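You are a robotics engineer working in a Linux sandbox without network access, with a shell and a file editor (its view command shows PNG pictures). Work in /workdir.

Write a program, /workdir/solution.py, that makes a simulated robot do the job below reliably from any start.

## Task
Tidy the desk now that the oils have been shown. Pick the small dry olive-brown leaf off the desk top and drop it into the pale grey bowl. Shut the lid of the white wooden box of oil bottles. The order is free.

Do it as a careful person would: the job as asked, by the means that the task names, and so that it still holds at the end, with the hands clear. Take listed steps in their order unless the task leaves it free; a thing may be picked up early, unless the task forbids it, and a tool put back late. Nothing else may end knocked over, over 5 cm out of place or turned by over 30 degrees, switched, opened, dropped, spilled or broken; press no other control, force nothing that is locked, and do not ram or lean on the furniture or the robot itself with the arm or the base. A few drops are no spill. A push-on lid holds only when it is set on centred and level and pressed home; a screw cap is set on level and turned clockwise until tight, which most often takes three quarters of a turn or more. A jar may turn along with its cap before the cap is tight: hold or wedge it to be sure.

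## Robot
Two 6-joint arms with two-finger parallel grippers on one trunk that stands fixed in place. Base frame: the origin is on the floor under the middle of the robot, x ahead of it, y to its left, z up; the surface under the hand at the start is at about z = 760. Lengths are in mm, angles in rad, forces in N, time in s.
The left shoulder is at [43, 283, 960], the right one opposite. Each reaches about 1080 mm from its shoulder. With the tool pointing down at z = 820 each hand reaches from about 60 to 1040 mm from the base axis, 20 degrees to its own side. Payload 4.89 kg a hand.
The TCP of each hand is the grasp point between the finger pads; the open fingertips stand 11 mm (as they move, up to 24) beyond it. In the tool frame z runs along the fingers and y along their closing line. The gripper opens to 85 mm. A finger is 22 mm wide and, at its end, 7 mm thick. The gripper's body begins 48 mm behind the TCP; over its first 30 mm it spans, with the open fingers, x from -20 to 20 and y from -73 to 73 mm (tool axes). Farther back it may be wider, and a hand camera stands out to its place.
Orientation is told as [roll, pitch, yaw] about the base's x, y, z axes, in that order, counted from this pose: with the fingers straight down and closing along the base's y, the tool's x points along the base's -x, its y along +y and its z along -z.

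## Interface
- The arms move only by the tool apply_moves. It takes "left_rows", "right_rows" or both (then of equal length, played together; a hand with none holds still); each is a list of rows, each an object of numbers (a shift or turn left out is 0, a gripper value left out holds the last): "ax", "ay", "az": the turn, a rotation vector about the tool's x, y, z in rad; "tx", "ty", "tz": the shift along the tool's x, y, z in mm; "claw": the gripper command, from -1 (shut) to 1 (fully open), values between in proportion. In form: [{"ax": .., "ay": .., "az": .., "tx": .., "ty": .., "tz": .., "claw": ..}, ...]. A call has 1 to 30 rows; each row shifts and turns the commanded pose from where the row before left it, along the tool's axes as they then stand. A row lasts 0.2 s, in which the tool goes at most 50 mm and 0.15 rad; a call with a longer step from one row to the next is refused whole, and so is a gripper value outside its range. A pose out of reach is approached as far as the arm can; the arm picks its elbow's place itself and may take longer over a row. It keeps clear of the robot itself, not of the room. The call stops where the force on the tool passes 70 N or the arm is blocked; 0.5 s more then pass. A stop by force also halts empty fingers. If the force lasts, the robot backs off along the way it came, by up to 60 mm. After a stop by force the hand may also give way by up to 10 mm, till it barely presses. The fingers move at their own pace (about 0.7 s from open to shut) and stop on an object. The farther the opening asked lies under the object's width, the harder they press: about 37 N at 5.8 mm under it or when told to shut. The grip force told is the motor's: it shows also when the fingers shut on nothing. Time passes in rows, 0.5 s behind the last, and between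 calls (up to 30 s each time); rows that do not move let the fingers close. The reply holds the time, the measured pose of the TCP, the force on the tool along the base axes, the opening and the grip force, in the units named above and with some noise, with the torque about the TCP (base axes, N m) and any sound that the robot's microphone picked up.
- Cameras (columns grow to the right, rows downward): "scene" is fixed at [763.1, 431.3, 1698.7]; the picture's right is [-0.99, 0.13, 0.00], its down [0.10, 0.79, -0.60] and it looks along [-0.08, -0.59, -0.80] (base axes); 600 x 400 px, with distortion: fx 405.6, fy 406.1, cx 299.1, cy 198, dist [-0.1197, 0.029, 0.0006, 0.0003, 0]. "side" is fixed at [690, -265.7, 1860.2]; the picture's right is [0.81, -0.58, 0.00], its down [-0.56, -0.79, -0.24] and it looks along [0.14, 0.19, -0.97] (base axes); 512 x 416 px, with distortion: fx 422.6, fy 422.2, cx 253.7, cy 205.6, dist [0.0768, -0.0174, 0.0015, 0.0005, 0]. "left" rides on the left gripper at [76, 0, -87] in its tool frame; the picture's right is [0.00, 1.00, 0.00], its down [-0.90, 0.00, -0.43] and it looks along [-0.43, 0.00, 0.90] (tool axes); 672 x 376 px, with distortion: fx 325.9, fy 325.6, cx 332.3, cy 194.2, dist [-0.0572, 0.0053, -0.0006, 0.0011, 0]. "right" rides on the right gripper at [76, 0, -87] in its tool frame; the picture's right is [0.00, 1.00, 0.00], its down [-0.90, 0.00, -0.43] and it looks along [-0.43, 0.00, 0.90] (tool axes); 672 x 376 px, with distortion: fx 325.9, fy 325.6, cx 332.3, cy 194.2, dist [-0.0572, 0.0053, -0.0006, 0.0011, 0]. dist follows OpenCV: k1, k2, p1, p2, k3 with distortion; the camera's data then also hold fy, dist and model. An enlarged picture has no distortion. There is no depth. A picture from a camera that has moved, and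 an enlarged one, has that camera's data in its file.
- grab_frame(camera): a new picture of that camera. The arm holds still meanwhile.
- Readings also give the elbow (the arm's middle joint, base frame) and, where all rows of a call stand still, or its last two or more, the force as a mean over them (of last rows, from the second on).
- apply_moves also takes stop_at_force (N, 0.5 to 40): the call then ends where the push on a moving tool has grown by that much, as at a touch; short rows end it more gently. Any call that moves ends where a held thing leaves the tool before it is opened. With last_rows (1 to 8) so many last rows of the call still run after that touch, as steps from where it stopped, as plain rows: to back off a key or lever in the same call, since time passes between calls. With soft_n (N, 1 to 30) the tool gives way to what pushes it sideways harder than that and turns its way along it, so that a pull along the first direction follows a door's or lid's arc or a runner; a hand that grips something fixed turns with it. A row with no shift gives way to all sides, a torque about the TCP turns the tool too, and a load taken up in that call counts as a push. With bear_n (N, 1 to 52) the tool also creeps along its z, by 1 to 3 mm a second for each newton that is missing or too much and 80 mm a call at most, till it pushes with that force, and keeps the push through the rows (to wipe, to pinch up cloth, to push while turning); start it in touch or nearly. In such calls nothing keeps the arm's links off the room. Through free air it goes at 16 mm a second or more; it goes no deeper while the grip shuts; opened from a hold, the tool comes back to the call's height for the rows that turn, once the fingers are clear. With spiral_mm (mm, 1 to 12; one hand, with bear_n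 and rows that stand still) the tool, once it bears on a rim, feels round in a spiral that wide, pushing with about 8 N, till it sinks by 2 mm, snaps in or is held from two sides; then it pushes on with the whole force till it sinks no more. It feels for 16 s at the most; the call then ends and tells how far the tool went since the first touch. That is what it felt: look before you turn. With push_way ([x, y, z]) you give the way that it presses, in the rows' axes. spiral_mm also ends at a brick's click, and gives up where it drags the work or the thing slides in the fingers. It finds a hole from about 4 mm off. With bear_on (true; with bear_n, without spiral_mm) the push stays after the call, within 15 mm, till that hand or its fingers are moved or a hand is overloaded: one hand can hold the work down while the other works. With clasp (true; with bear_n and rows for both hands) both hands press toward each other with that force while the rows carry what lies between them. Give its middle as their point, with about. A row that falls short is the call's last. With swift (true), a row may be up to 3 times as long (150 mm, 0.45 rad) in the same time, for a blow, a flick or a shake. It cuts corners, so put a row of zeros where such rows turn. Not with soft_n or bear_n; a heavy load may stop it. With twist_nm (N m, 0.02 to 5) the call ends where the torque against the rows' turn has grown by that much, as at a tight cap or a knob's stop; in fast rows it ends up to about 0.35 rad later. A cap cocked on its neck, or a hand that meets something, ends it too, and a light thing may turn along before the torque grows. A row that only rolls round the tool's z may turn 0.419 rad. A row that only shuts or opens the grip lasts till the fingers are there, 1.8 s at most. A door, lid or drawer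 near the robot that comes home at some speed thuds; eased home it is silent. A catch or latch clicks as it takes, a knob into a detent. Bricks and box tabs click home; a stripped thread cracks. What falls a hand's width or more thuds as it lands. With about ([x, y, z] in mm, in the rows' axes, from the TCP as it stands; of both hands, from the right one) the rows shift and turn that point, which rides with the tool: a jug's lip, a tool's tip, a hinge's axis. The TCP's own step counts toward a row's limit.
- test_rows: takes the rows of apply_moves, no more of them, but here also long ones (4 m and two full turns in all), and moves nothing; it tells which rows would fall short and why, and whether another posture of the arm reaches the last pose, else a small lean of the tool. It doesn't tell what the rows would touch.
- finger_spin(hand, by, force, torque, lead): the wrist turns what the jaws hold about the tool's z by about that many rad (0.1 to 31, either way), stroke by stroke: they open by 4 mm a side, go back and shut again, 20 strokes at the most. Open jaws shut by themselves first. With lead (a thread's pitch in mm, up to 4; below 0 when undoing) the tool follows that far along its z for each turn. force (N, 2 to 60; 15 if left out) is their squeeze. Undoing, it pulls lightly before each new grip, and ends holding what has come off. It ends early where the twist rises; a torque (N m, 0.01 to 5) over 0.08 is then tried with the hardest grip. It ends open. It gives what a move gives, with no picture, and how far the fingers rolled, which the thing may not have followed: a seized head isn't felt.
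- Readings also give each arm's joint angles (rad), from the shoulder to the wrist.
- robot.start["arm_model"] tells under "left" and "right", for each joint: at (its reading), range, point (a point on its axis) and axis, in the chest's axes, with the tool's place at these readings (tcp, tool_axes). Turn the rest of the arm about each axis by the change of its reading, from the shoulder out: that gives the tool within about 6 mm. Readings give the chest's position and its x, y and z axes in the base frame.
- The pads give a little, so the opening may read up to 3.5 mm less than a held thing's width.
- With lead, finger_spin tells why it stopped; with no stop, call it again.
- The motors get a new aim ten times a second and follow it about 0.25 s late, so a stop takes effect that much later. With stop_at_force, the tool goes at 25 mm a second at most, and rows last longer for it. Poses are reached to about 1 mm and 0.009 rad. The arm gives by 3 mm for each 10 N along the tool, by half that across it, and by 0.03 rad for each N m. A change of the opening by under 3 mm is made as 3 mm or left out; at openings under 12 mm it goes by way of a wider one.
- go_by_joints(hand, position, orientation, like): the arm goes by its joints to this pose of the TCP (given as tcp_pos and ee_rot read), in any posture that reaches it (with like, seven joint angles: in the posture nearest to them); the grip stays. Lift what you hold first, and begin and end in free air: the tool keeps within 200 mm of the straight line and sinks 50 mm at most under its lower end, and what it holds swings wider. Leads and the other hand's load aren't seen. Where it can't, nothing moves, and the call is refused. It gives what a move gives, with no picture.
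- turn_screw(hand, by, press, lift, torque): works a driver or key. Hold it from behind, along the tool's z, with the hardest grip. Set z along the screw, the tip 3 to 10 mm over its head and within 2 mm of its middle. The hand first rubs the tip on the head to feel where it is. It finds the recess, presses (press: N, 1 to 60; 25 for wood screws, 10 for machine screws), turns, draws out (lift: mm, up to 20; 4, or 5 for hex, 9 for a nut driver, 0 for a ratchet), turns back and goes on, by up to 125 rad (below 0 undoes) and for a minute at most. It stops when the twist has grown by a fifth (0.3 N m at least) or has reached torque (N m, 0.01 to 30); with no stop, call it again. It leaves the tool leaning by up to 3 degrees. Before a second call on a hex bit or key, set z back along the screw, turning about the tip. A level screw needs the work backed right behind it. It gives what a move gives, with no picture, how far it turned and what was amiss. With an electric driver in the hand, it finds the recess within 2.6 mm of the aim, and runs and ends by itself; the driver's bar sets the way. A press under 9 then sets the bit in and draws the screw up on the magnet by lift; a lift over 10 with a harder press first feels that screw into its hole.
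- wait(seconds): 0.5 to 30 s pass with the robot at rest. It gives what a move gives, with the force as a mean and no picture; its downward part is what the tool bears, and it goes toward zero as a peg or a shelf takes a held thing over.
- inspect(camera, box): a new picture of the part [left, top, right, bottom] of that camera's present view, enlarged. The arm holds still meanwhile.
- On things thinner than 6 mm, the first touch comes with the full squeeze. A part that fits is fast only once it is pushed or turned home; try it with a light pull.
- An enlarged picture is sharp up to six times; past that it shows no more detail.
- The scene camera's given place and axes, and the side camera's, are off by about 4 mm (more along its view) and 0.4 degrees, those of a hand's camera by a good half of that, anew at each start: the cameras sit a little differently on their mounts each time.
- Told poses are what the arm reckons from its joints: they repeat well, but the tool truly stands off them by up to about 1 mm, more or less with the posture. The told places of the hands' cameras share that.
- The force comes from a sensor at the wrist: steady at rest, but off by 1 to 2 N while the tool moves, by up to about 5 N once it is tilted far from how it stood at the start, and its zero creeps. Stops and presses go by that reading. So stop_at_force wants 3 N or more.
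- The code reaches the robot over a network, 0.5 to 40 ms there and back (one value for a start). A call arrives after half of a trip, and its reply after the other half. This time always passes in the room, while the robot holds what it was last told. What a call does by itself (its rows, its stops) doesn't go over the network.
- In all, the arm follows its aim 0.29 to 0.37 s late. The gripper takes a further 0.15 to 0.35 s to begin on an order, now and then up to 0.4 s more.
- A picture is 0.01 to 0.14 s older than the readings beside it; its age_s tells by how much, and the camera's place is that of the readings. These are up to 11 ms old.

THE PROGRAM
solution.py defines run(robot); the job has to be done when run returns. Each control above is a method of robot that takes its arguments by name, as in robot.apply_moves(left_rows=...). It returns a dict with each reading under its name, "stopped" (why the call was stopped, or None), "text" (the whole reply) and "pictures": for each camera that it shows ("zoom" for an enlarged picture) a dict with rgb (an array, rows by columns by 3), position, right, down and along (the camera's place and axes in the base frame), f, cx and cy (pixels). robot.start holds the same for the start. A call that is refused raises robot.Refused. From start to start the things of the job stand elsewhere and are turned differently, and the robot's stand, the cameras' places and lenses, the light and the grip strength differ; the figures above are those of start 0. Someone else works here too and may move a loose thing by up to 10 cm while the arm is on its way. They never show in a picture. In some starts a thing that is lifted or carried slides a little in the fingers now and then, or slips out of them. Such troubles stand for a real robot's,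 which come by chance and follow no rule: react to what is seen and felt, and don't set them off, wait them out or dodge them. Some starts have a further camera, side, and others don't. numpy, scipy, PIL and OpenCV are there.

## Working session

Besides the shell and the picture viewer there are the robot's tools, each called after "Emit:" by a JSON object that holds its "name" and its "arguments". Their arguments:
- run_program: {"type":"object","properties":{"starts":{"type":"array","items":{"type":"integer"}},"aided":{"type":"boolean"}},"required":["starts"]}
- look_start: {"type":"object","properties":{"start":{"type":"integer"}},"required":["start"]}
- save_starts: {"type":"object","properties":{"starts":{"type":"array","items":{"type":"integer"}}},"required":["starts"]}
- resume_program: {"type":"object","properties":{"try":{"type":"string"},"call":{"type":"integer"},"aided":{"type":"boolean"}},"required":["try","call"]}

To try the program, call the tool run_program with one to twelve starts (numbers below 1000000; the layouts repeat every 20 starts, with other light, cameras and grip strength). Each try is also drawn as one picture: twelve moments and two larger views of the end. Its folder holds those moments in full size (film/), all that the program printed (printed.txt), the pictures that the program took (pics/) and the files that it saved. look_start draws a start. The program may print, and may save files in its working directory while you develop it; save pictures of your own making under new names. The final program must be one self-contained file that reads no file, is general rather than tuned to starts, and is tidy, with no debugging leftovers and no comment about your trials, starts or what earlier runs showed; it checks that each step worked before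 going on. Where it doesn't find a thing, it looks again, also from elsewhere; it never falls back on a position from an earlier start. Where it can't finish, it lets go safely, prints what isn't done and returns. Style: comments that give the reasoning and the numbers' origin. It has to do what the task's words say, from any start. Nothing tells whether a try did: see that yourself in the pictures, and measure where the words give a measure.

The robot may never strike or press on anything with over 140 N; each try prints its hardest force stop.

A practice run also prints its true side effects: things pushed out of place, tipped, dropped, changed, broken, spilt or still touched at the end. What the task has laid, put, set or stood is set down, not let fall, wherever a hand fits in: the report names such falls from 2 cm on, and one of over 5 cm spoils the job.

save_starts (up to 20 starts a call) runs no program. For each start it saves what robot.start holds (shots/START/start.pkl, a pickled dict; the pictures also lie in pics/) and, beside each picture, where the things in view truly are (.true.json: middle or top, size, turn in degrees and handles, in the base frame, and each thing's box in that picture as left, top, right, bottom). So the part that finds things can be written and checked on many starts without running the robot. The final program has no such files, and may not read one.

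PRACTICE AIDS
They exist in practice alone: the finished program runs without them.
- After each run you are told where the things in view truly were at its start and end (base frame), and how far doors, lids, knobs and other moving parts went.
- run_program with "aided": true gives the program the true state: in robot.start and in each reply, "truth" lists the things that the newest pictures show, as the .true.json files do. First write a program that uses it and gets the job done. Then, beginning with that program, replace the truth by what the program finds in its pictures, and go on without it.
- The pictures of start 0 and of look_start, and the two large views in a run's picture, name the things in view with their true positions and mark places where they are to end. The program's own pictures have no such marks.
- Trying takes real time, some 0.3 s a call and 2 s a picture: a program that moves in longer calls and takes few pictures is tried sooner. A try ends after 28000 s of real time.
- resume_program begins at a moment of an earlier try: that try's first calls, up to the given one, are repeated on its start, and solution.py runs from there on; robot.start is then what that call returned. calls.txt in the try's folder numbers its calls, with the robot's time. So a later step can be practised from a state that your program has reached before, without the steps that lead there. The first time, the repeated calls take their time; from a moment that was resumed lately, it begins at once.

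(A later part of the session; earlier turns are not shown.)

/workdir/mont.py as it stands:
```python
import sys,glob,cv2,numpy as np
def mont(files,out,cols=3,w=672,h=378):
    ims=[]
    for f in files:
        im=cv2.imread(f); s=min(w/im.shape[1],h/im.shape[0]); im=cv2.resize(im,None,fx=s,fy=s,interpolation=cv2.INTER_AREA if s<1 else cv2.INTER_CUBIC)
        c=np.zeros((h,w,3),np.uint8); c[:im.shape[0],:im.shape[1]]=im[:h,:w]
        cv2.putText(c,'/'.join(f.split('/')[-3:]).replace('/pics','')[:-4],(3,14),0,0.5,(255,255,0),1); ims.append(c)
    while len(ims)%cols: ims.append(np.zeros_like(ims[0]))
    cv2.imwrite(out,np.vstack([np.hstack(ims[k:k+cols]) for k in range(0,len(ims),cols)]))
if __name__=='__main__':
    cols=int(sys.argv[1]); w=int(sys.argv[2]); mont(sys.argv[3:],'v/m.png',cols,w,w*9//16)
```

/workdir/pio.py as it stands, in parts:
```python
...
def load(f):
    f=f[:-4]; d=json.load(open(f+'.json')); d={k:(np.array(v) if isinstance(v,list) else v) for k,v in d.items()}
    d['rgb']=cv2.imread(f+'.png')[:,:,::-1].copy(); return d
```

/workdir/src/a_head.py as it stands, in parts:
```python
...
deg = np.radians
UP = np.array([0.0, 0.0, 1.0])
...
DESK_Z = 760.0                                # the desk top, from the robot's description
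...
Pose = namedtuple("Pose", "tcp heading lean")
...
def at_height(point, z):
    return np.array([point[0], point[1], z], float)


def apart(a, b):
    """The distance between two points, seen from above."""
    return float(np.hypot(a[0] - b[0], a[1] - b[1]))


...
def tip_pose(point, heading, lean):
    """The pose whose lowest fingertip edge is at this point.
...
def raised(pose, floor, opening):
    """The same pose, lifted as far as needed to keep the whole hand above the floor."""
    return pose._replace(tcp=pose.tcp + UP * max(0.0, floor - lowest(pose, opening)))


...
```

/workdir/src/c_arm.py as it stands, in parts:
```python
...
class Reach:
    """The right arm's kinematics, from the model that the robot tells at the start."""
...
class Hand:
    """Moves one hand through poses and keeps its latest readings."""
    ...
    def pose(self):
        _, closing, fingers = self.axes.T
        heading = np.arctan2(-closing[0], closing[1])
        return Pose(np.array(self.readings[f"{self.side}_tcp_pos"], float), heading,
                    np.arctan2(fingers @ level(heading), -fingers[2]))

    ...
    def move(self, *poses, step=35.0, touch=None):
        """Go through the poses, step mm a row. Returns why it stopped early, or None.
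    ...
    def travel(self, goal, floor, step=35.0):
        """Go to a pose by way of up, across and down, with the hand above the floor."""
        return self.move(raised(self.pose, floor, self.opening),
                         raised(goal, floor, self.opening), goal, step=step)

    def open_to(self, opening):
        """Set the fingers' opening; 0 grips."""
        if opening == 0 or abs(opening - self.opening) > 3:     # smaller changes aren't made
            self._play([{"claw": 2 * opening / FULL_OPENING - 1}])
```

Emit:
{"name": "run_program", "arguments": {"starts": [21,27,34,37], "aided": true}}

```text
start 21: the program ran to its end; ended at 81 s after 57 calls; force stops 0; side effects: none; picture: runs/008_start21/film.png
truly, at the start (base frame, mm): dry leaf middle [982.0, -185.0, 762.0], turned 10.0 degrees; slop bowl middle [803.0, -208.0, 794.0], turned 107.0 degrees; oil box lid middle [921.0, 140.0, 883.0], turned to 86.1 degrees (shut 0.0, open 108.0); taro plant middle [786.0, 272.0, 957.0], turned -45.0 degrees; shaker lid middle [680.0, 188.0, 830.0], turned -35.0 degrees; fish food shaker middle [680.0, 188.0, 797.0], turned -35.0 degrees; fish bowl middle [806.0, 268.0, 839.0], turned -45.0 degrees
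truly, at the end (base frame, mm): dry leaf middle [982.0, -185.0, 762.0], turned 10.0 degrees; slop bowl middle [803.0, -208.0, 794.0], turned 107.0 degrees; oil box lid middle [900.0, 71.0, 838.0], turned to -0.0 degrees (shut 0.0, open 108.0); bottle cap middle [891.0, 35.0, 816.0], turned 10.0 degrees; bottle cap middle [922.0, 24.0, 816.0], turned -17.0 degrees; bottle cap middle [859.0, 49.0, 816.0], turned 15.0 degrees; oil bottle middle [859.0, 49.0, 793.0], turned 15.0 degrees; bottle cap middle [869.0, 80.0, 816.0], turned 3.0 degrees; bottle cap middle [899.0, 71.0, 816.0], turned -39.0 degrees; bottle cap middle [932.0, 61.0, 816.0], turned -4.0 degrees; oil box middle [900.0, 71.0, 791.0], turned -17.0 degrees; ctrl key middle [1088.0, -121.0, 771.0], slid to -0.0 (shut 0.0, open 2.0); bottle cap middle [880.0, 111.0, 816.0], turned 0.0 degrees; bottle cap middle [912.0, 106.0, 816.0], turned 19.0 degrees; fn key middle [1106.0, -140.0, 771.0], slid to -0.0 (shut 0.0, open 2.0); bottle cap middle [945.0, 97.0, 816.0], turned 27.0 degrees
truly, parts that move: oil box lid turns from 0 (shut) to 108 (open) degrees: 86.1 at the start, -0 to 86.1 on the way, -0 at the end; ctrl key slides from 0 (shut) to 2 (open) mm: -0 at the start, -0 to -0 on the way, -0 at the end; fn key slides from 0 (shut) to 2 (open) mm: -0 at the start, -0 to -0 on the way, -0 at the end; alt key slides from 0 (shut) to 2 (open) mm: -0 at the start, -0 to -0 on the way, -0 at the end; shift key slides from 0 (shut) to 2 (open) mm: -0 at the start, -0 to -0 on the way, -0 at the end; letter z key slides from 0 (shut) to 2 (open) mm: -0 at the start, -0 to -0 on the way, -0 at the end; caps key slides from 0 (shut) to 2 (open) mm: -0 at the start, -0 to -0 on the way, -0 at the end; letter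 x key slides from 0 (shut) to 2 (open) mm: -0 at the start, -0 to -0 on the way, -0 at the end
Pose(tcp=array([ 645.12450596, -159.95299082, 1142.47102147]), heading=np.float64(0.4182758819499481), lean=np.float64(0.0))
Pose(tcp=array([ 702.58888516, -387.46479883, 1142.47102147]), heading=np.float64(0.05059610241665663), lean=np.float64(0.0))
Pose(tcp=array([ 785.2083473 , -113.1384222 , 1142.47102147]), heading=np.float64(0.8734055282367184), lean=np.float64(0.0))
box view Pose(tcp=array([ 845.78420582,   11.67111653, 1064.05422219]), heading=np.float64(0.8291770792719486), lean=np.float64(0.2617993877991494))
lean 45.0 gap 4.666386893311223
stop stopped in row 29 (right hand): the force on the tool changed by as mu Pose(tcp=array([860.1,  26.2, 870.1]), heading=np.float64(0.5358880268612354), lean=np.float64(0.781003384767434))
low 845.3111032766418 845.3512626584709 .0, 960.1]
chest axes: [[1.0, 0.0, 0.0], [0.0, 1.0, 0.0], [0.0, 0.0, 1.0]]
heard: click
stopped in row 29 (right hand): the force on the tool changed by as much as was asked; the commanded pose now lies on the row's line, as far along as the tool got
leaf view Pose(tcp=array([ 961.89652727, -190.12454289,  902.46429697]), heading=np.float64(0.2495929168213738), lean=np.float64(0.17453292519943295))
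grip [-80.  40.] 46 40.76107232699092 24.41270289151979
width 0.0
width 0.0
leaf view Pose(tcp=array([ 961.89652727, -190.12454289,  902.46429697]), heading=np.float64(0.2495929168213738), lean=np.float64(0.17453292519943295))
grip [-80.  40.] 46 40.76107232699092 24.41270289151979
width 0.0
width 0.0
leaf view Pose(tcp=array([ 961.89652727, -190.12454289,  902.46429697]), heading=np.float64(0.2495929168213738), lean=np.float64(0.17453292519943295))
grip [-80.  40.] 46 40.76107232699092 24.41270289151979
width 0.0
width 0.0
bowl view Pose(tcp=array([ 808.83179144, -206.33579245,  928.37406407]), heading=np.float64(0.2779796191888596), lean=np.float64(0.0))
drop lean 0.0 15.000757647938748
z of: [3.142, -2.793]
chest position: [0.1, -0.0, 960.1]
chest axes: [[1.0, 0.0, 0.0], [0.0, 1.0, 0.0], [0.0, 0.0, 1.0]]

start 27: the program ran to its end; ended at 53 s after 34 calls; force stops 0; side effects: none; picture: runs/008_start27/film.png
truly, at the start (base frame, mm): dry leaf middle [676.0, 69.0, 762.0], turned 47.0 degrees; slop bowl middle [669.0, -124.0, 794.0], turned 88.0 degrees; oil box lid middle [815.0, 175.0, 883.0], turned to 86.2 degrees (shut 0.0, open 108.0); taro plant middle [680.0, 307.0, 957.0], turned -45.0 degrees; shaker lid middle [574.0, 223.0, 830.0], turned -35.0 degrees; fish food shaker middle [574.0, 223.0, 797.0], turned -35.0 degrees; fish bowl middle [700.0, 303.0, 839.0], turned -45.0 degrees; bottle cap middle [753.0, 84.0, 816.0], turned 15.0 degrees; table easel middle [527.0, 721.0, 1065.0], turned -67.0 degrees; bottle cap middle [785.0, 70.0, 816.0], turned 10.0 degrees; bottle cap middle [763.0, 115.0, 816.0], turned 3.0 degrees; oil bottle middle [753.0, 84.0, 793.0], turned 15.0 degrees; bottle cap middle [816.0, 59.0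, 816.0], turned -17.0 degrees
truly, at the end (base frame, mm): dry leaf middle [729.0, -73.0, 770.0], turned 33.0 degrees; slop bowl middle [716.0, -52.0, 794.0], turned 84.0 degrees; oil box lid middle [794.0, 106.0, 838.0], turned to -0.0 degrees (shut 0.0, open 108.0); bottle cap middle [753.0, 84.0, 816.0], turned 15.0 degrees; bottle cap middle [785.0, 70.0, 816.0], turned 10.0 degrees; bottle cap middle [816.0, 59.0, 816.0], turned -17.0 degrees; oil bottle middle [753.0, 84.0, 793.0], turned 15.0 degrees; oil bottle middle [785.0, 70.0, 793.0], turned 10.0 degrees; bottle cap middle [763.0, 115.0, 816.0], turned 3.0 degrees; bottle cap middle [793.0, 106.0, 816.0], turned -39.0 degrees; bottle cap middle [826.0, 96.0, 816.0], turned -4.0 degrees; oil bottle middle [763.0, 115.0, 793.0], turned 3.0 degrees; oil bottle middle [793.0, 106.0, 793.0], turned -39.0 degrees; oil box middle [794.0, 106.0, 791.0], turned -17.0 degrees; oil bottle middle [826.0, 96.0, 793.0], turned -4.0 degrees; bottle cap middle [774.0, 146.0, 816.0], turned 0.0 degrees
truly, parts that move: oil box lid turns from 0 (shut) to 108 (open) degrees: 86.2 at the start, -0 to 86.2 on the way, -0 at the end; left desk drawer slides from 0 (shut) to 330 (open) mm: 0 at the start, 0 to 0 on the way, 0 at the end
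Pose(tcp=array([ 645.12218772, -159.94777522, 1142.47102147]), heading=np.float64(0.4182372125247851), lean=np.float64(0.0))
Pose(tcp=array([ 702.58968511, -387.48057913, 1142.47102147]), heading=np.float64(0.050703152307569485), lean=np.float64(0.0))
Pose(tcp=array([ 785.20248209, -113.13350785, 1142.47102147]), heading=np.float64(0.87335368613896), lean=np.float64(0.0))
box view Pose(tcp=array([ 757.02329965,   56.96104251, 1070.31878821]), heading=np.float64(0.9218435333062809), lean=np.float64(0.17453292519943295))
lean 29.999999999999996 gap 9.988503247610689
stop stopped in row 29 (right hand): the force on the tool changed by as mu Pose(tcp=array([758.6,  61.6, 871.6]), heading=np.float64(0.6285015525596072), lean=np.float64(0.523003408634488))
low 845.3139221962075 845.3153903091735 .1, 959.8]
chest axes: [[1.0, 0.0, 0.0], [0.0, 1.0, 0.0], [0.0, 0.0, 1.0]]
heard: click
stopped in row 29 (right hand): the force on the tool changed by as much as was asked; the commanded pose now lies on the row's line, as far along as the tool got
leaf view Pose(tcp=array([679.10186353,  71.46206013, 903.93289252]), heading=np.float64(0.6709096194052763), lean=np.float64(0.0))
grip [47.  0.] 34 53.754523729424406 10.769314870807515
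stop stopped in row 10 (right hand): the force on the tool changed by as mu Pose(tcp=array([675.7,  68.4, 783. ]), heading=np.float64(0.818), lean=np.float64(0.0))
width 12.0
width 12.0
bowl view Pose(tcp=array([721.28924099, -49.03296311, 928.37406407]), heading=np.float64(0.5112165762039436), lean=np.float64(0.0))
drop lean 0.0 15.000757647938748
stop stopped in row 4 (right hand): the held thing left the tool; the comma Pose(tcp=array([716.2, -51.7, 843.9]), heading=np.float64(0.5110060000139999), lean=np.float64(0.0020000180000239987))
 of: [3.142, -2.793]
chest position: [-0.2, -0.1, 959.8]
chest axes: [[1.0, 0.0, 0.0], [0.0, 1.0, 0.0], [0.0, 0.0, 1.0]]

start 34: the program ran to its end; ended at 58 s after 34 calls; force stops 0; side effects: none; picture: runs/008_start34/film.png
truly, at the start (base frame, mm): dry leaf middle [894.0, 4.0, 762.0], turned -9.0 degrees; slop bowl middle [750.0, -151.0, 794.0], turned 100.0 degrees; oil box lid middle [850.0, 210.0, 883.0], turned to 86.1 degrees (shut 0.0, open 108.0); taro plant middle [715.0, 342.0, 957.0], turned -45.0 degrees; shaker lid middle [610.0, 258.0, 830.0], turned -35.0 degrees; fish bowl middle [735.0, 338.0, 839.0], turned -45.0 degrees; fish food shaker middle [610.0, 258.0, 797.0], turned -35.0 degrees; lamp button middle [906.0, 402.0, 1180.0], slid to -0.0 (shut 0.0, open 3.0); table lamp middle [923.0, 418.0, 1065.0], turned -45.0 degrees; bottle cap middle [809.0, 181.0, 816.0], turned 0.0 degrees; bottle cap middle [799.0, 150.0, 816.0], turned 3.0 degrees; bottle cap middle [788.0, 119.0, 816.0], turned 15.0 degrees; bottle cap middle [841.0, 176.0, 816.0], turned 19.0 degrees; bottle cap middle [828.0, 141.0, 816.0], turned -39.0 degrees; oil bottle middle [799.0, 150.0, 793.0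], turned 3.0 degrees; oil bottle middle [841.0, 176.0, 793.0], turned 19.0 degrees
truly, at the end (base frame, mm): dry leaf middle [833.0, -79.0, 762.0], turned 25.0 degrees; slop bowl middle [750.0, -151.0, 794.0], turned 100.0 degrees; oil box lid middle [829.0, 142.0, 838.0], turned to -0.0 degrees (shut 0.0, open 108.0); bottle cap middle [820.0, 105.0, 816.0], turned 10.0 degrees; bottle cap middle [851.0, 94.0, 816.0], turned -17.0 degrees; bottle cap middle [788.0, 119.0, 816.0], turned 15.0 degrees; left desk drawer middle [652.0, 3.0, 666.0], slid to 0.0 (shut 0.0, open 330.0); bottle cap middle [828.0, 141.0, 816.0], turned -39.0 degrees; bottle cap middle [799.0, 150.0, 816.0], turned 3.0 degrees; bottle cap middle [862.0, 131.0, 816.0], turned -4.0 degrees; ctrl key middle [1017.0, -50.0, 771.0], slid to -0.0 (shut 0.0, open 2.0); oil bottle middle [828.0, 141.0, 793.0], turned -39.0 degrees; oil bottle middle [799.0, 150.0, 793.0], turned 3.0 degrees; oil box middle [829.0, 142.0, 791.0], turned -17.0 degrees; fn key middle [1036.0, -70.0, 771.0], slid to -0.0 (shut 0.0, open 2.0); taro plant middle [715.0, 342.0, 957.0], turned -45.0 degrees
truly, parts that move: oil box lid turns from 0 (shut) to 108 (open) degrees: 86.1 at the start, -0 to 86.1 on the way, -0 at the end; lamp button slides from 0 (shut) to 3 (open) mm: -0 at the start, -0 to -0 on the way, -0 at the end; ctrl key slides from 0 (shut) to 2 (open) mm: -0 at the start, -0 to -0 on the way, -0 at the end; shift key slides from 0 (shut) to 2 (open) mm: -0 at the start, -0 to -0 on the way, -0 at the end; caps key slides from 0 (shut) to 2 (open) mm: -0 at the start, -0 to -0 on the way, -0 at the end; fn key slides from 0 (shut) to 2 (open) mm: -0 at the start, -0 to -0 on the way, -0 at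 the end; tab key slides from 0 (shut) to 2 (open) mm: -0 at the start, -0 to -0 on the way, -0 at the end; alt key slides from 0 (shut) to 2 (open) mm: -0 at the start, -0 to -0 on the way, -0 at the end
Pose(tcp=array([ 645.11755255, -159.93734538, 1142.47102147]), heading=np.float64(0.41815988579363256), lean=np.float64(0.0))
Pose(tcp=array([ 702.58794372, -387.44618439, 1142.47102147]), heading=np.float64(0.05046982711712659), lean=np.float64(0.0))
Pose(tcp=array([ 785.19741646, -113.12926303, 1142.47102147]), heading=np.float64(0.8733089095960271), lean=np.float64(0.0))
box view Pose(tcp=array([ 781.11176499,   76.43758155, 1064.05422219]), heading=np.float64(0.9303169631535866), lean=np.float64(0.2617993877991494))
lean 40.0 gap 5.036739334113747
stop stopped in row 29 (right hand): the force on the tool changed by as mu Pose(tcp=array([790.8,  95.3, 871. ]), heading=np.float64(0.6297980570619701), lean=np.float64(0.6950097749915308))
low 845.5225389727561 845.5442696585926 .1, 960.0]
chest axes: [[1.0, 0.0, 0.0], [0.0, 1.0, 0.0], [0.0, 0.0, 1.0]]
heard: click
stopped in row 29 (right hand): the force on the tool changed by as much as was asked; the commanded pose now lies on the row's line, as far along as the tool got
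leaf view Pose(tcp=array([875.5059747 ,  -5.40114801, 902.46429697]), heading=np.float64(0.47029282360930635), lean=np.float64(0.17453292519943295))
grip [81. 20.] 46 38.95403207273756 38.67133457331553
stop stopped in row 11 (right hand): the force on the tool changed by as mu Pose(tcp=array([894.4,   6.7, 783.9]), heading=np.float64(1.4133104474582199), lean=np.float64(0.3520012176047428))
width 24.0
width 24.0
bowl view Pose(tcp=array([ 755.65055887, -148.7976007 ,  928.37406407]), heading=np.float64(0.3716534997765558), lean=np.float64(0.0))
stop stopped in row 9 (right hand): the held thing left the tool; the comma Pose(tcp=array([ 792.7, -105.3,  917.9]), heading=np.float64(0.6577983429923984), lean=np.float64(0.10100039921950359))
drop lean 0.0 15.000757647938748
 z of: [3.142, -2.793]
chest position: [0.1, 0.1, 960.0]
chest axes: [[1.0, 0.0, 0.0], [0.0, 1.0, 0.0], [0.0, 0.0, 1.0]]

start 37: the program ran to its end; ended at 92 s after 54 calls; force stops 0; side effects: none; picture: runs/008_start37/film.png
truly, at the start (base frame, mm): dry leaf middle [919.0, -125.0, 762.0], turned -168.0 degrees; slop bowl middle [993.0, -461.0, 794.0], turned -69.0 degrees; oil box lid middle [850.0, 140.0, 883.0], turned to 86.1 degrees (shut 0.0, open 108.0); taro plant middle [715.0, 272.0, 957.0], turned -45.0 degrees; shaker lid middle [609.0, 188.0, 830.0], turned -35.0 degrees; fish food shaker middle [609.0, 188.0, 797.0], turned -35.0 degrees; fish bowl middle [735.0, 268.0, 839.0], turned -45.0 degrees; bottle cap middle [788.0, 49.0, 816.0], turned 15.0 degrees; bottle cap middle [799.0, 80.0, 816.0], turned 3.0 degrees; bottle cap middle [809.0, 111.0, 816.0], turned 0.0 degrees; lamp button middle [906.0, 331.0, 1180.0], slid to -0.0 (shut 0.0, open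 3.0); bottle cap middle [828.0, 71.0, 816.0], turned -39.0 degrees; oil bottle middle [788.0, 49.0, 793.0], turned 15.0 degrees; bottle cap middle [820.0, 35.0, 816.0], turned 10.0 degrees; bottle cap middle [841.0, 106.0, 816.0], turned 19.0 degrees; oil bottle middle [828.0, 71.0, 793.0], turned -39.0 degrees
truly, at the end (base frame, mm): dry leaf middle [935.0, -111.0, 762.0], turned -173.0 degrees; slop bowl middle [993.0, -461.0, 794.0], turned -69.0 degrees; oil box lid middle [829.0, 71.0, 838.0], turned to -0.0 degrees (shut 0.0, open 108.0); menu key middle [1160.0, -268.0, 771.0], slid to -0.0 (shut 0.0, open 2.0); left key middle [1178.0, -287.0, 771.0], slid to -0.0 (shut 0.0, open 2.0); right key middle [1194.0, -304.0, 771.0], slid to -0.0 (shut 0.0, open 2.0); space key middle [1106.0, -212.0, 771.0], slid to -0.0 (shut 0.0, open 2.0); dot key middle [1168.0, -247.0, 771.0], slid to -0.0 (shut 0.0, open 2.0); question key middle [1181.0, -261.0, 771.0], slid to -0.0 (shut 0.0, open 2.0); comma key middle [1154.0, -234.0, 771.0], slid to -0.0 (shut 0.0, open 2.0); letter m key middle [1141.0, -220.0, 771.0], slid to -0.0 (shut 0.0, open 2.0); home key middle [1202.0, -283.0, 771.0], slid to -0.0 (shut 0.0, open 2.0); letter n key middle [1128.0, -206.0, 771.0], slid to -0.0 (shut 0.0, open 2.0); letter b key middle [1115.0, -193.0, 771.0], slid to -0.0 (shut 0.0, open 2.0); letter v key middle [1102.0, -179.0, 771.0], slid to -0.0 (shut 0.0, open 2.0); alt key middle [1053.0, -158.0, 771.0], slid to -0.0 (shut 0.0, open 2.0)
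truly, parts that move: oil box lid turns from 0 (shut) to 108 (open) degrees: 86.1 at the start, -0 to 86.1 on the way, -0 at the end; lamp button slides from 0 (shut) to 3 (open) mm: -0 at the start, -0 to -0 on the way, -0 at the end; ctrl key slides from 0 (shut) to 2 (open) mm: -0 at the start, -0 to -0 on the way, -0 at the end; fn key slides from 0 (shut) to 2 (open) mm: -0 at the start, -0 to -0 on the way, -0 at the end; shift key slides from 0 (shut) to 2 (open) mm: -0 at the start, -0 to -0 on the way, -0 at the end; caps key slides from 0 (shut) to 2 (open) mm: -0 at the start, -0 to -0 on the way, -0 at the end; alt key slides from 0 (shut) to 2 (open) mm: -0 at the start, -0 to -0 on the way, -0 at the end; letter z key slides from 0 (shut) to 2 (open) mm: -0 at the start, -0 to -0 on the way, -0 at the end
63647410114), lean=np.float64(0.17453292519943295))
lean 29.999999999999996 gap 10.302079822129352
stop stopped in row 29 (right hand): the force on the tool changed by as mu Pose(tcp=array([793.1,  27.9, 871.6]), heading=np.float64(0.5689999999999998), lean=np.float64(0.525))
low 845.3188823496376 845.3153903091735 .2, 960.0]
chest axes: [[1.0, 0.0, 0.0], [0.0, 1.0, 0.0], [0.0, 0.0, 1.0]]
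heard: click
stopped in row 29 (right hand): the force on the tool changed by as much as was asked; the commanded pose now lies on the row's line, as far along as the tool got
leaf view Pose(tcp=array([ 911.03204733, -127.73759268,  903.73795044]), heading=np.float64(0.33093993649148884), lean=np.float64(0.08726646259971647))
grip [12.  5.] 34 203.12932188803163 65.39118343051136
stop stopped in row 11 (right hand): the force on the tool changed by as mu Pose(tcp=array([ 921.3, -124.5,  783.9]), heading=np.float64(0.2128302044096327), lean=np.float64(0.08500033714618115))
width 0.0
width 0.0
leaf view Pose(tcp=array([882.24060942, -72.28245962, 903.73795044]), heading=np.float64(0.4002013618327243), lean=np.float64(0.08726646259971647))
grip [89.  5.] 46 223.80658799080268 34.67155461403115
stop stopped in row 11 (right hand): the force on the tool changed by as mu Pose(tcp=array([890.3, -66.6, 782.3]), heading=np.float64(1.553), lean=np.float64(0.08899999999999998))
width 0.0
stop stopped in row 3 (right hand): the held thing left the tool; the comma Pose(tcp=array([889.5, -66.9, 822.9]), heading=np.float64(1.553), lean=np.float64(0.08700000000000001))
width 0.0
leaf view Pose(tcp=array([892.23323142, -70.26496389, 903.73795044]), heading=np.float64(0.39794765355966794), lean=np.float64(0.08726646259971647))
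grip [-2.  5.] 34 261.4391303917261 12.640479987030218
stop stopped in row 11 (right hand): the force on the tool changed by as mu Pose(tcp=array([902.7, -67. , 783.7]), heading=np.float64(-0.031173780812013614), lean=np.float64(0.0870003449404849))
width 11.9
width 11.9
bowl view Pose(tcp=array([ 981.55362676, -460.49955848,  927.90226331]), heading=np.float64(-0.04369270636503616), lean=np.float64(0.17453292519943295))
stop stopped in row 8 (right hand): the held thing left the tool; the comma Pose(tcp=array([ 929.8, -205.2,  903.3]), heading=np.float64(-0.03742626183982538), lean=np.float64(0.1150028310039934))
drop lean 10.0 15.00606419270721
 of: [3.142, -2.793]
chest position: [-0.2, -0.2, 960.0]
chest axes: [[1.0, 0.0, 0.0], [0.0, 1.0, 0.0], [0.0, 0.0, 1.0]]
```

```bash
cd /workdir; python3 - <<'E'
import json,glob
from mont import mont
L=json.load(open('runs/008_start37/log.json')); F=[f for f in sorted(glob.glob('runs/008_start37/pics/*_right.png')) if '/000_' not in f]
for l,f in zip(L,F): print(f[-13:],l['tag'],l['width'],[round(x) for x in l['tcp']],l['dry leaf']['centre'],l['dry leaf']['yaw'],l['dry leaf']['tilt'])
mont(F[:15],'v/m.png',3,560,315)
E
```

```text
005_right.png survey 0.0 [645, -160, 1142] [919.0, -125.0, 762.0] -168.0 0
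007_right.png survey 0.0 [703, -388, 1143] [919.0, -125.0, 762.0] -168.0 0
010_right.png survey 0.0 [786, -113, 1142] [919.0, -125.0, 762.0] -168.0 0
012_right.png box 0.0 [789, 24, 1071] [919.0, -125.0, 762.0] -168.0 0
019_right.png shut 0.0 [790, 24, 1070] [919.0, -125.0, 762.0] -168.0 0
022_right.png leaf 0.0 [911, -127, 904] [919.0, -125.0, 762.0] -168.0 0
025_right.png hover 34.0 [921, -124, 895] [919.0, -125.0, 762.0] -168.0 0
028_right.png low 34.0 [922, -124, 800] [890.0, -69.0, 762.0] 179.0 0
034_right.png leaf 0.0 [882, -73, 903] [890.0, -69.0, 762.0] 179.0 0
038_right.png hover 45.9 [890, -66, 895] [890.0, -69.0, 762.0] 179.0 0
040_right.png low 45.9 [890, -66, 800] [890.0, -69.0, 762.0] 179.0 0
047_right.png leaf 0.0 [893, -70, 903] [900.0, -67.0, 762.0] 178.0 0
050_right.png hover 34.0 [903, -67, 895] [900.0, -67.0, 762.0] 178.0 0
053_right.png low 34.0 [902, -67, 800] [900.0, -67.0, 762.0] 178.0 0
059_right.png bowl 0.0 [930, -205, 903] [935.0, -111.0, 762.0] -173.0 0
061_right.png over 0.0 [998, -462, 870] [935.0, -111.0, 762.0] -173.0 0
064_right.png in 0.0 [998, -461, 810] [935.0, -111.0, 762.0] -173.0 0
067_right.png done 13.9 [954, -459, 936] [935.0, -111.0, 762.0] -173.0 0
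```

View /workdir/v/m.png

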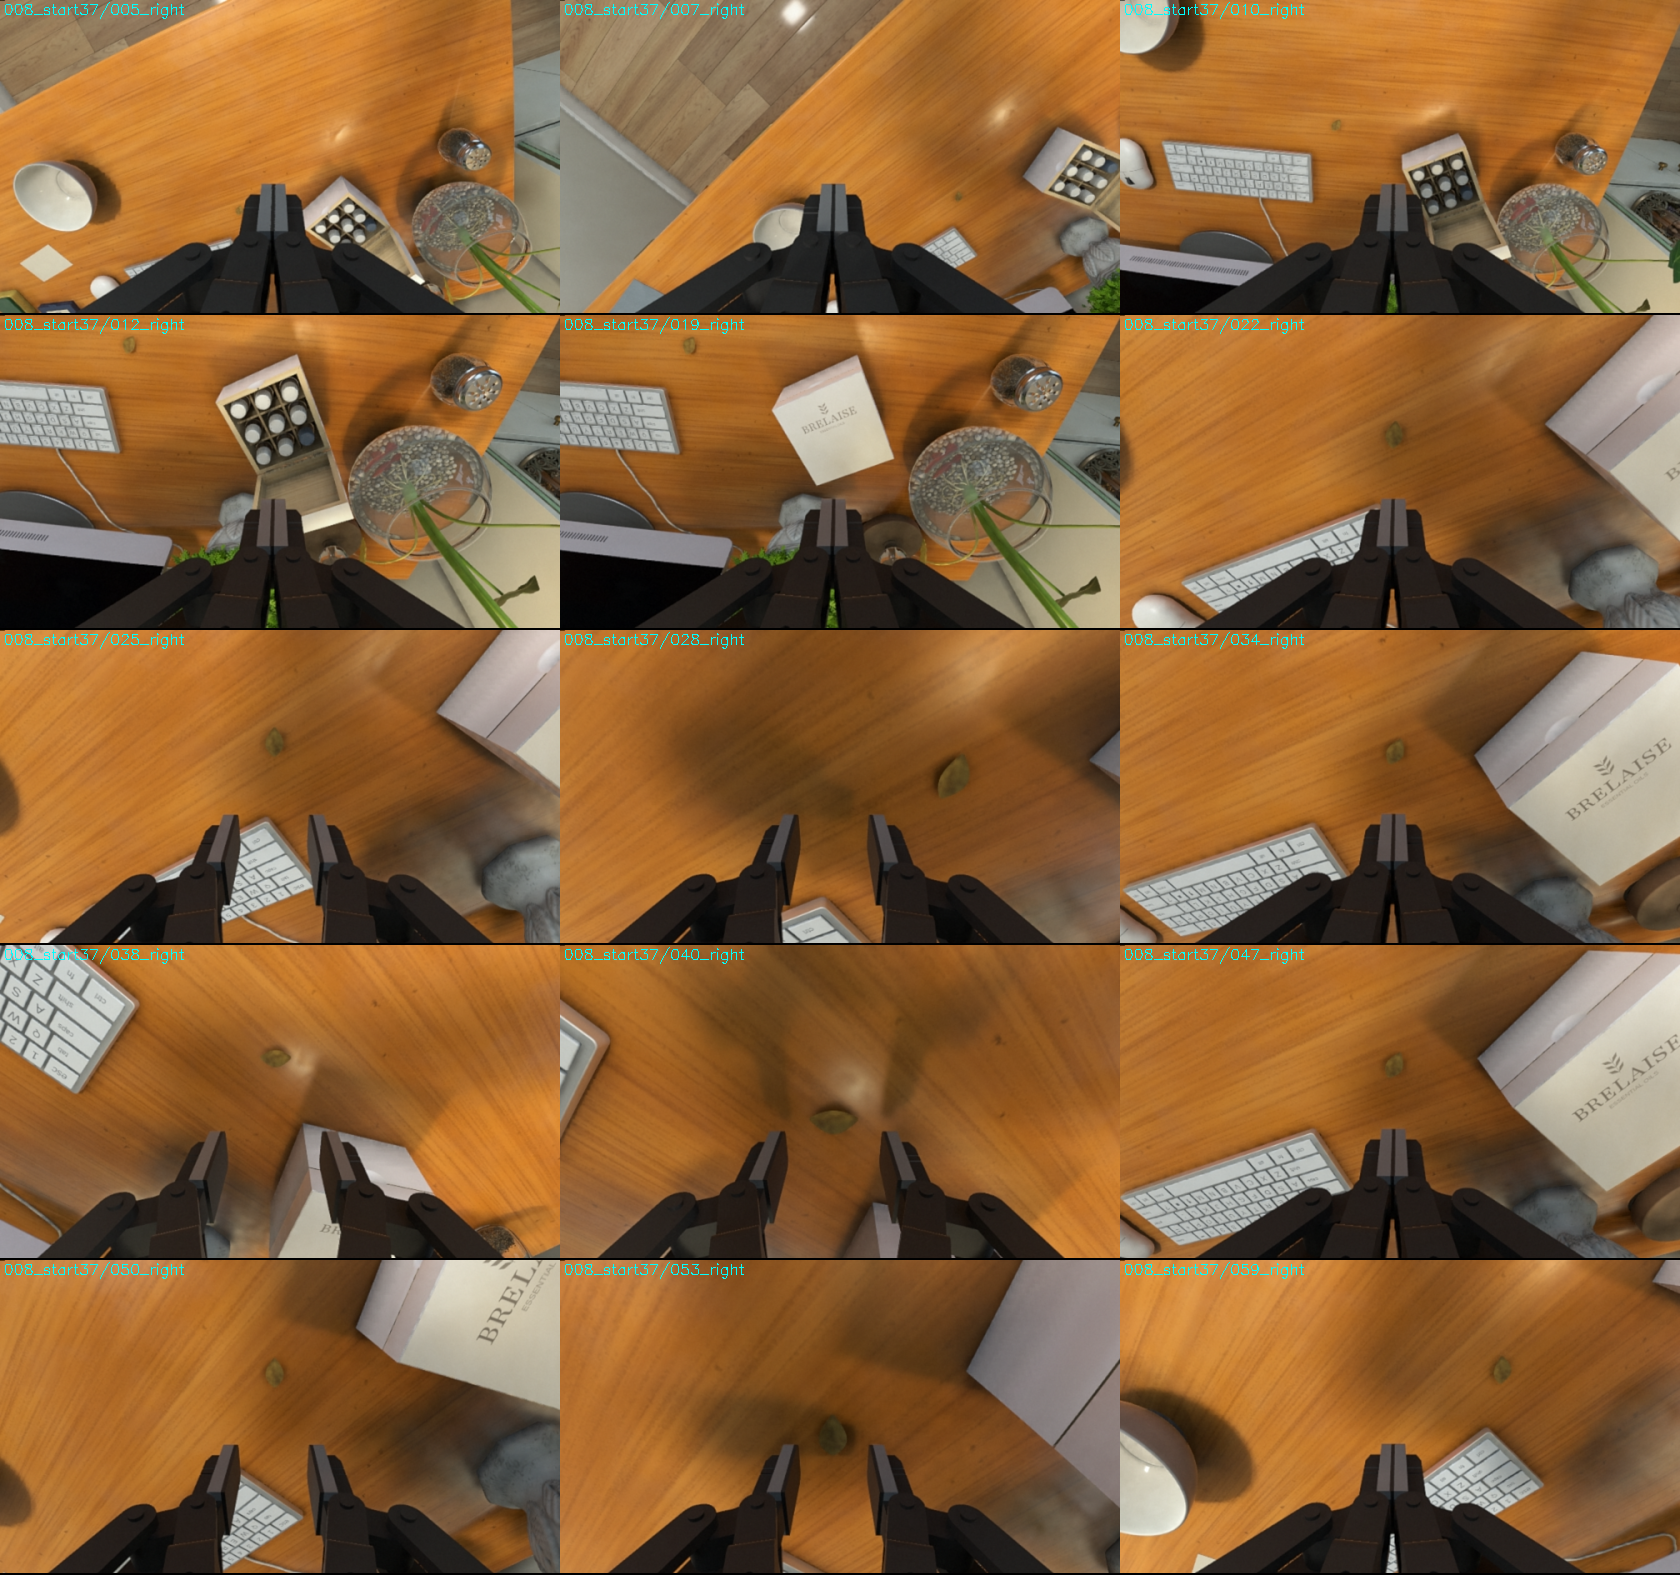

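```bash
cd /workdir/src; cat > d_carry.py <<'E'

def run(robot):
    R=Reach(robot.start); H=Hand(robot,'right')
    def leaf():
        for t in H.readings['truth']:
            if t['name']=='dry leaf': return t
    H.open_to(34); H.move(Pose(np.array([600,-100,1000.]),0,0))
    for k,(op,lean) in enumerate([(0,0),(9,0),(0,0),(9,0),(0,15),(9,15)]):
        lf=leaf()
        for _ in range(3):
            c=np.array(lf['centre']); hd=deg((lf['yaw']+90)%180-90)
            g=tip_pose(at_height(c,DESK_Z),hd,deg(lean))
            H.open_to(34); H.travel(raised(g,DESK_Z+12,34),870); lf=leaf()
            if apart(lf['centre'],c)<3: break
        H.move(g._replace(tcp=g.tcp-6*UP),touch=3,step=2); H.open_to(op)
        def rel(): return tuple(np.round((np.array(leaf()['centre'])-H.pose.tcp)@H.axes).astype(int).tolist()),leaf()['tilt'],H.opening
        out=[rel(),H.readings['right_gripper_force']]; t0=H.readings['time_s']
        up=raised(g,865,12)
        for p in [raised(g,790,12),up,up._replace(tcp=up.tcp+[-30,0,60],heading=hd+0.5),up,up._replace(tcp=up.tcp+[0,-40,30],lean=0.2),up]:
            s=H.move(p,step=25); out.append(rel())
            if s: out.append('LEFT at %.1f'%(H.readings['time_s']-t0)); break
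        else:
            H.move(raised(g,DESK_Z+2,12),step=15); H.open_to(34); H.move(up)
        print(op,lean,*out)
E
cat a_head.py c_arm.py d_carry.py > ../solution.py
```

```text
(no output)
```

Emit:
{"name": "run_program", "arguments": {"starts": [0,20,40], "aided": true}}

```text
start 0: the program ran to its end; ended at 104 s after 66 calls; force stops 0; side effects: none; picture: runs/009_start0/film.png
truly, at the start (base frame, mm): dry leaf middle [655.0, -12.0, 762.0], turned -26.0 degrees; slop bowl middle [978.0, -418.0, 794.0], turned 45.0 degrees; oil box lid middle [850.0, 140.0, 883.0], turned to 86.1 degrees (shut 0.0, open 108.0); taro plant middle [715.0, 272.0, 957.0], turned -45.0 degrees; shaker lid middle [610.0, 187.0, 830.0], turned -35.0 degrees; fish food shaker middle [610.0, 187.0, 797.0], turned -35.0 degrees; fish bowl middle [735.0, 267.0, 839.0], turned -45.0 degrees; lamp button middle [906.0, 331.0, 1180.0], slid to -0.0 (shut 0.0, open 3.0); bottle cap middle [809.0, 111.0, 816.0], turned 0.0 degrees; bottle cap middle [799.0, 79.0, 816.0], turned 3.0 degrees; bottle cap middle [788.0, 49.0, 816.0], turned 15.0 degrees
truly, at the end (base frame, mm): dry leaf middle [633.0, -18.0, 762.0], turned 48.0 degrees; slop bowl middle [978.0, -418.0, 794.0], turned 45.0 degrees; oil box lid middle [850.0, 140.0, 883.0], turned to 86.1 degrees (shut 0.0, open 108.0); bottle cap middle [788.0, 49.0, 816.0], turned 15.0 degrees; shaker lid middle [610.0, 187.0, 830.0], turned -35.0 degrees; bottle cap middle [799.0, 79.0, 816.0], turned 3.0 degrees; oil bottle middle [788.0, 49.0, 793.0], turned 15.0 degrees; bottle cap middle [820.0, 35.0, 816.0], turned 10.0 degrees; taro plant middle [715.0, 272.0, 957.0], turned -45.0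 degrees; oil bottle middle [799.0, 79.0, 793.0], turned 3.0 degrees; bottle cap middle [828.0, 71.0, 816.0], turned -39.0 degrees; oil bottle middle [820.0, 35.0, 793.0], turned 10.0 degrees; bottle cap middle [809.0, 111.0, 816.0], turned 0.0 degrees; fish food shaker middle [610.0, 187.0, 797.0], turned -35.0 degrees; bottle cap middle [851.0, 24.0, 816.0], turned -17.0 degrees; oil bottle middle [828.0, 71.0, 793.0], turned -39.0 degrees
truly, parts that move: oil box lid turns from 0 (shut) to 108 (open) degrees: 86.1 at the start, 86.1 to 86.1 on the way, 86.1 at the end; lamp button slides from 0 (shut) to 3 (open) mm: -0 at the start, -0 to -0 on the way, -0 at the end; left desk drawer slides from 0 (shut) to 330 (open) mm: 0 at the start, 0 to 0 on the way, 0 at the end
0 0 ((0, 0, 22), 0, 12.0) 37.1 ((0, 0, 23), 1, 12.0) ((-1, 0, 22), 0, 12.0) ((-1, 0, 22), 0, 12.0) ((0, 0, 23), 0, 12.0) ((0, 0, 23), 12, 12.0) ((-1, 0, 22), 1, 12.0)
9 0 ((0, 0, 22), 0, 12.0) 17.0 ((0, 0, 22), 0, 12.0) ((0, 0, 23), 0, 12.0) ((0, 0, 23), 0, 12.0) ((0, 0, 22), 0, 12.0) ((0, 0, 23), 12, 12.0) ((-1, 0, 22), 0, 12.0)
0 0 ((0, 0, 22), 0, 12.0) 36.8 ((0, 0, 22), 1, 12.0) ((0, 0, 22), 1, 12.0) ((0, 0, 22), 0, 12.0) ((0, 0, 60), 3, 11.6) ((6, 5, 129), 0, 0.0) LEFT at 6.7
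9 0 ((1, 0, 22), 0, 12.0) 16.8 ((1, 0, 23), 0, 12.0) ((1, 0, 22), 0, 12.0) ((1, -1, 23), 0, 12.0) ((0, 0, 22), 0, 12.0) ((0, 0, 22), 11, 12.0) ((0, 1, 22), 0, 12.0)
0 15 ((11, 0, 22), 0, 12.0) 36.2 ((10, 1, 22), 0, 12.0) ((11, 0, 23), 0, 12.0) ((10, 0, 23), 0, 12.0) ((11, 0, 22), 0, 12.0) ((11, 0, 22), 3, 12.0) ((10, 0, 22), 0, 12.0)
9 15 ((11, 0, 22), 0, 12.0) 17.3 ((10, 0, 23), 1, 12.0) ((10, 0, 23), 1, 12.0) ((41, -1, 133), 30, 6.8) ((47, -7, 183), 0, 6.4) LEFT at 4.6

start 20: the program ran to its end; ended at 113 s after 74 calls; force stops 0; side effects: none; picture: runs/009_start20/film.png
truly, at the start (base frame, mm): dry leaf middle [655.0, -12.0, 762.0], turned -26.0 degrees; slop bowl middle [978.0, -418.0, 794.0], turned 45.0 degrees; oil box lid middle [850.0, 140.0, 883.0], turned to 86.1 degrees (shut 0.0, open 108.0); taro plant middle [715.0, 272.0, 957.0], turned -45.0 degrees; shaker lid middle [609.0, 188.0, 830.0], turned -35.0 degrees; fish food shaker middle [609.0, 188.0, 797.0], turned -35.0 degrees; fish bowl middle [735.0, 268.0, 839.0], turned -45.0 degrees; bottle cap middle [799.0, 80.0, 816.0], turned 3.0 degrees; bottle cap middle [809.0, 111.0, 816.0], turned 0.0 degrees; bottle cap middle [788.0, 49.0, 816.0], turned 15.0 degrees
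truly, at the end (base frame, mm): dry leaf middle [657.0, -10.0, 762.0], turned -26.0 degrees; slop bowl middle [978.0, -418.0, 794.0], turned 45.0 degrees; oil box lid middle [850.0, 140.0, 883.0], turned to 86.1 degrees (shut 0.0, open 108.0); bottle cap middle [788.0, 49.0, 816.0], turned 15.0 degrees; bottle cap middle [799.0, 80.0, 816.0], turned 3.0 degrees; bottle cap middle [820.0, 35.0, 816.0], turned 10.0 degrees; oil bottle middle [820.0, 35.0, 793.0], turned 10.0 degrees; bottle cap middle [828.0, 71.0, 816.0], turned -39.0 degrees; bottle cap middle [809.0, 111.0, 816.0], turned 0.0 degrees; bottle cap middle [851.0, 24.0, 816.0], turned -17.0 degrees; shaker lid middle [609.0, 188.0, 830.0], turned -35.0 degrees; oil bottle middle [828.0, 71.0, 793.0], turned -39.0 degrees; oil box middle [829.0, 71.0, 791.0], turned -17.0 degrees; oil bottle middle [851.0, 24.0, 793.0], turned -17.0 degrees; bottle cap middle [862.0, 61.0, 816.0], turned -4.0 degrees; bottle cap middle [841.0, 106.0, 816.0], turned 19.0 degrees
truly, parts that move: oil box lid turns from 0 (shut) to 108 (open) degrees: 86.1 at the start, 86.1 to 86.1 on the way, 86.1 at the end; left desk drawer slides from 0 (shut) to 330 (open) mm: 0 at the start, 0 to 0 on the way, 0 at the end
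0 0 ((0, 0, 22), 1, 12.0) 36.4 ((-2, 0, 23), 1, 12.0) ((-1, 0, 22), 1, 12.0) ((-1, 1, 23), 1, 12.0) ((0, 0, 22), 0, 12.0) ((-1, 0, 22), 11, 12.0) ((-1, 0, 23), 0, 12.0)
9 0 ((0, 0, 22), 0, 12.0) 16.8 ((0, 1, 23), 0, 12.0) ((-1, 0, 23), 0, 12.0) ((-1, 1, 22), 0, 12.0) ((0, 1, 23), 0, 12.0) ((-1, 0, 23), 12, 12.0) ((0, 0, 23), 0, 12.0)
0 0 ((0, 1, 22), 0, 12.0) 36.7 ((0, 0, 23), 0, 12.0) ((0, 0, 23), 0, 12.0) ((0, 0, 23), 0, 12.0) ((0, 0, 23), 0, 12.0) ((0, 0, 23), 12, 12.0) ((0, 0, 23), 0, 12.0)
9 0 ((1, 1, 22), 0, 12.0) 16.6 ((1, 1, 23), 0, 12.0) ((1, 1, 23), 0, 12.0) ((1, 0, 23), 0, 12.0) ((1, 0, 22), 0, 12.0) ((2, 0, 22), 12, 12.0) ((1, 0, 23), 0, 12.0)
0 15 ((11, 0, 22), 1, 12.0) 37.1 ((11, 1, 23), 1, 12.0) ((11, 0, 23), 1, 12.0) ((11, 0, 23), 1, 12.0) ((11, 0, 22), 1, 12.0) ((11, 0, 23), 4, 12.0) ((11, 0, 22), 1, 12.0)
9 15 ((10, 0, 23), 0, 12.0) 17.6 ((10, 0, 23), 1, 12.0) ((10, 0, 23), 0, 12.0) ((10, 1, 23), 0, 12.0) ((11, 1, 22), 0, 12.0) ((10, 0, 23), 4, 12.0) ((10, 0, 23), 1, 12.0)

start 40: the program ran to its end; ended at 129 s after 74 calls; force stops 0; side effects: none; picture: runs/009_start40/film.png
truly, at the start (base frame, mm): dry leaf middle [655.0, -12.0, 762.0], turned -26.0 degrees; slop bowl middle [978.0, -418.0, 794.0], turned 45.0 degrees; oil box lid middle [850.0, 140.0, 883.0], turned to 86.1 degrees (shut 0.0, open 108.0); taro plant middle [715.0, 272.0, 957.0], turned -45.0 degrees; shaker lid middle [610.0, 187.0, 830.0], turned -35.0 degrees; fish bowl middle [735.0, 267.0, 839.0], turned -45.0 degrees; fish food shaker middle [610.0, 187.0, 797.0], turned -35.0 degrees; table lamp middle [923.0, 348.0, 1065.0], turned -45.0 degrees; framed flower print middle [541.0, 677.0, 1097.0], turned -67.0 degrees; table easel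 middle [562.0, 686.0, 1065.0], turned -67.0 degrees; bottle cap middle [809.0, 111.0, 816.0], turned 0.0 degrees; bottle cap middle [799.0, 79.0, 816.0], turned 3.0 degrees; bottle cap middle [841.0, 106.0, 816.0], turned 19.0 degrees; bottle cap middle [788.0, 49.0, 816.0], turned 15.0 degrees; oil bottle middle [799.0, 79.0, 793.0], turned 3.0 degrees; bottle cap middle [828.0, 71.0, 816.0], turned -39.0 degrees
truly, at the end (base frame, mm): dry leaf middle [658.0, -12.0, 762.0], turned -25.0 degrees; slop bowl middle [978.0, -418.0, 794.0], turned 45.0 degrees; oil box lid middle [850.0, 140.0, 883.0], turned to 86.1 degrees (shut 0.0, open 108.0); bottle cap middle [788.0, 49.0, 816.0], turned 15.0 degrees; taro plant middle [715.0, 272.0, 957.0], turned -45.0 degrees; oil bottle middle [788.0, 49.0, 793.0], turned 15.0 degrees; bottle cap middle [820.0, 35.0, 816.0], turned 10.0 degrees; bottle cap middle [799.0, 79.0, 816.0], turned 3.0 degrees; oil bottle middle [820.0, 35.0, 793.0], turned 10.0 degrees; oil bottle middle [799.0, 79.0, 793.0], turned 3.0 degrees; bottle cap middle [828.0, 71.0, 816.0], turned -39.0 degrees; bottle cap middle [809.0, 111.0, 816.0], turned 0.0 degrees; bottle cap middle [851.0, 24.0, 816.0], turned -17.0 degrees; oil bottle middle [828.0, 71.0, 793.0], turned -39.0 degrees; shaker lid middle [610.0, 187.0, 830.0], turned -35.0 degrees; oil box middle [829.0, 71.0, 791.0], turned -17.0 degrees
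truly, parts that move: oil box lid turns from 0 (shut) to 108 (open) degrees: 86.1 at the start, 86.1 to 86.1 on the way, 86.1 at the end; left desk drawer slides from 0 (shut) to 330 (open) mm: 0 at the start, 0 to 0 on the way, 0 at the end
0 0 ((-1, 0, 22), 1, 12.0) 19.4 ((0, 1, 23), 1, 12.0) ((0, 0, 23), 1, 12.0) ((0, 0, 22), 1, 12.0) ((1, 0, 23), 1, 12.0) ((0, -1, 23), 11, 12.0) ((-1, 0, 22), 1, 12.0)
9 0 ((0, 0, 22), 0, 12.0) 6.3 ((0, 0, 22), 0, 12.0) ((0, 0, 22), 0, 12.0) ((-1, -1, 22), 0, 12.0) ((0, -1, 23), 0, 12.0) ((-1, 0, 22), 12, 12.0) ((0, 0, 22), 0, 12.0)
0 0 ((0, 0, 22), 0, 12.0) 19.8 ((0, 0, 23), 1, 12.0) ((1, 0, 23), 1, 12.0) ((1, 0, 22), 0, 12.0) ((0, 0, 22), 0, 12.0) ((0, 0, 23), 11, 12.0) ((1, 0, 22), 1, 12.0)
9 0 ((-1, 0, 22), 0, 12.0) 5.9 ((-1, -1, 23), 0, 12.0) ((-1, 0, 22), 0, 12.0) ((-1, 0, 23), 0, 12.0) ((-1, 0, 23), 0, 12.0) ((-1, 0, 23), 11, 12.0) ((-1, 0, 23), 0, 12.0)
0 15 ((11, 0, 22), 0, 12.0) 20.0 ((10, 1, 23), 1, 12.0) ((11, 0, 23), 0, 12.0) ((10, 0, 22), 0, 12.0) ((10, -1, 22), 0, 12.0) ((10, 0, 22), 3, 12.0) ((10, 0, 22), 0, 12.0)
9 15 ((11, 0, 22), 0, 12.0) 6.8 ((11, 0, 23), 1, 12.0) ((11, 0, 22), 0, 12.0) ((11, 0, 22), 0, 12.0) ((11, 0, 23), 0, 12.0) ((10, 0, 23), 3, 12.0) ((11, 0, 22), 0, 12.0)
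```

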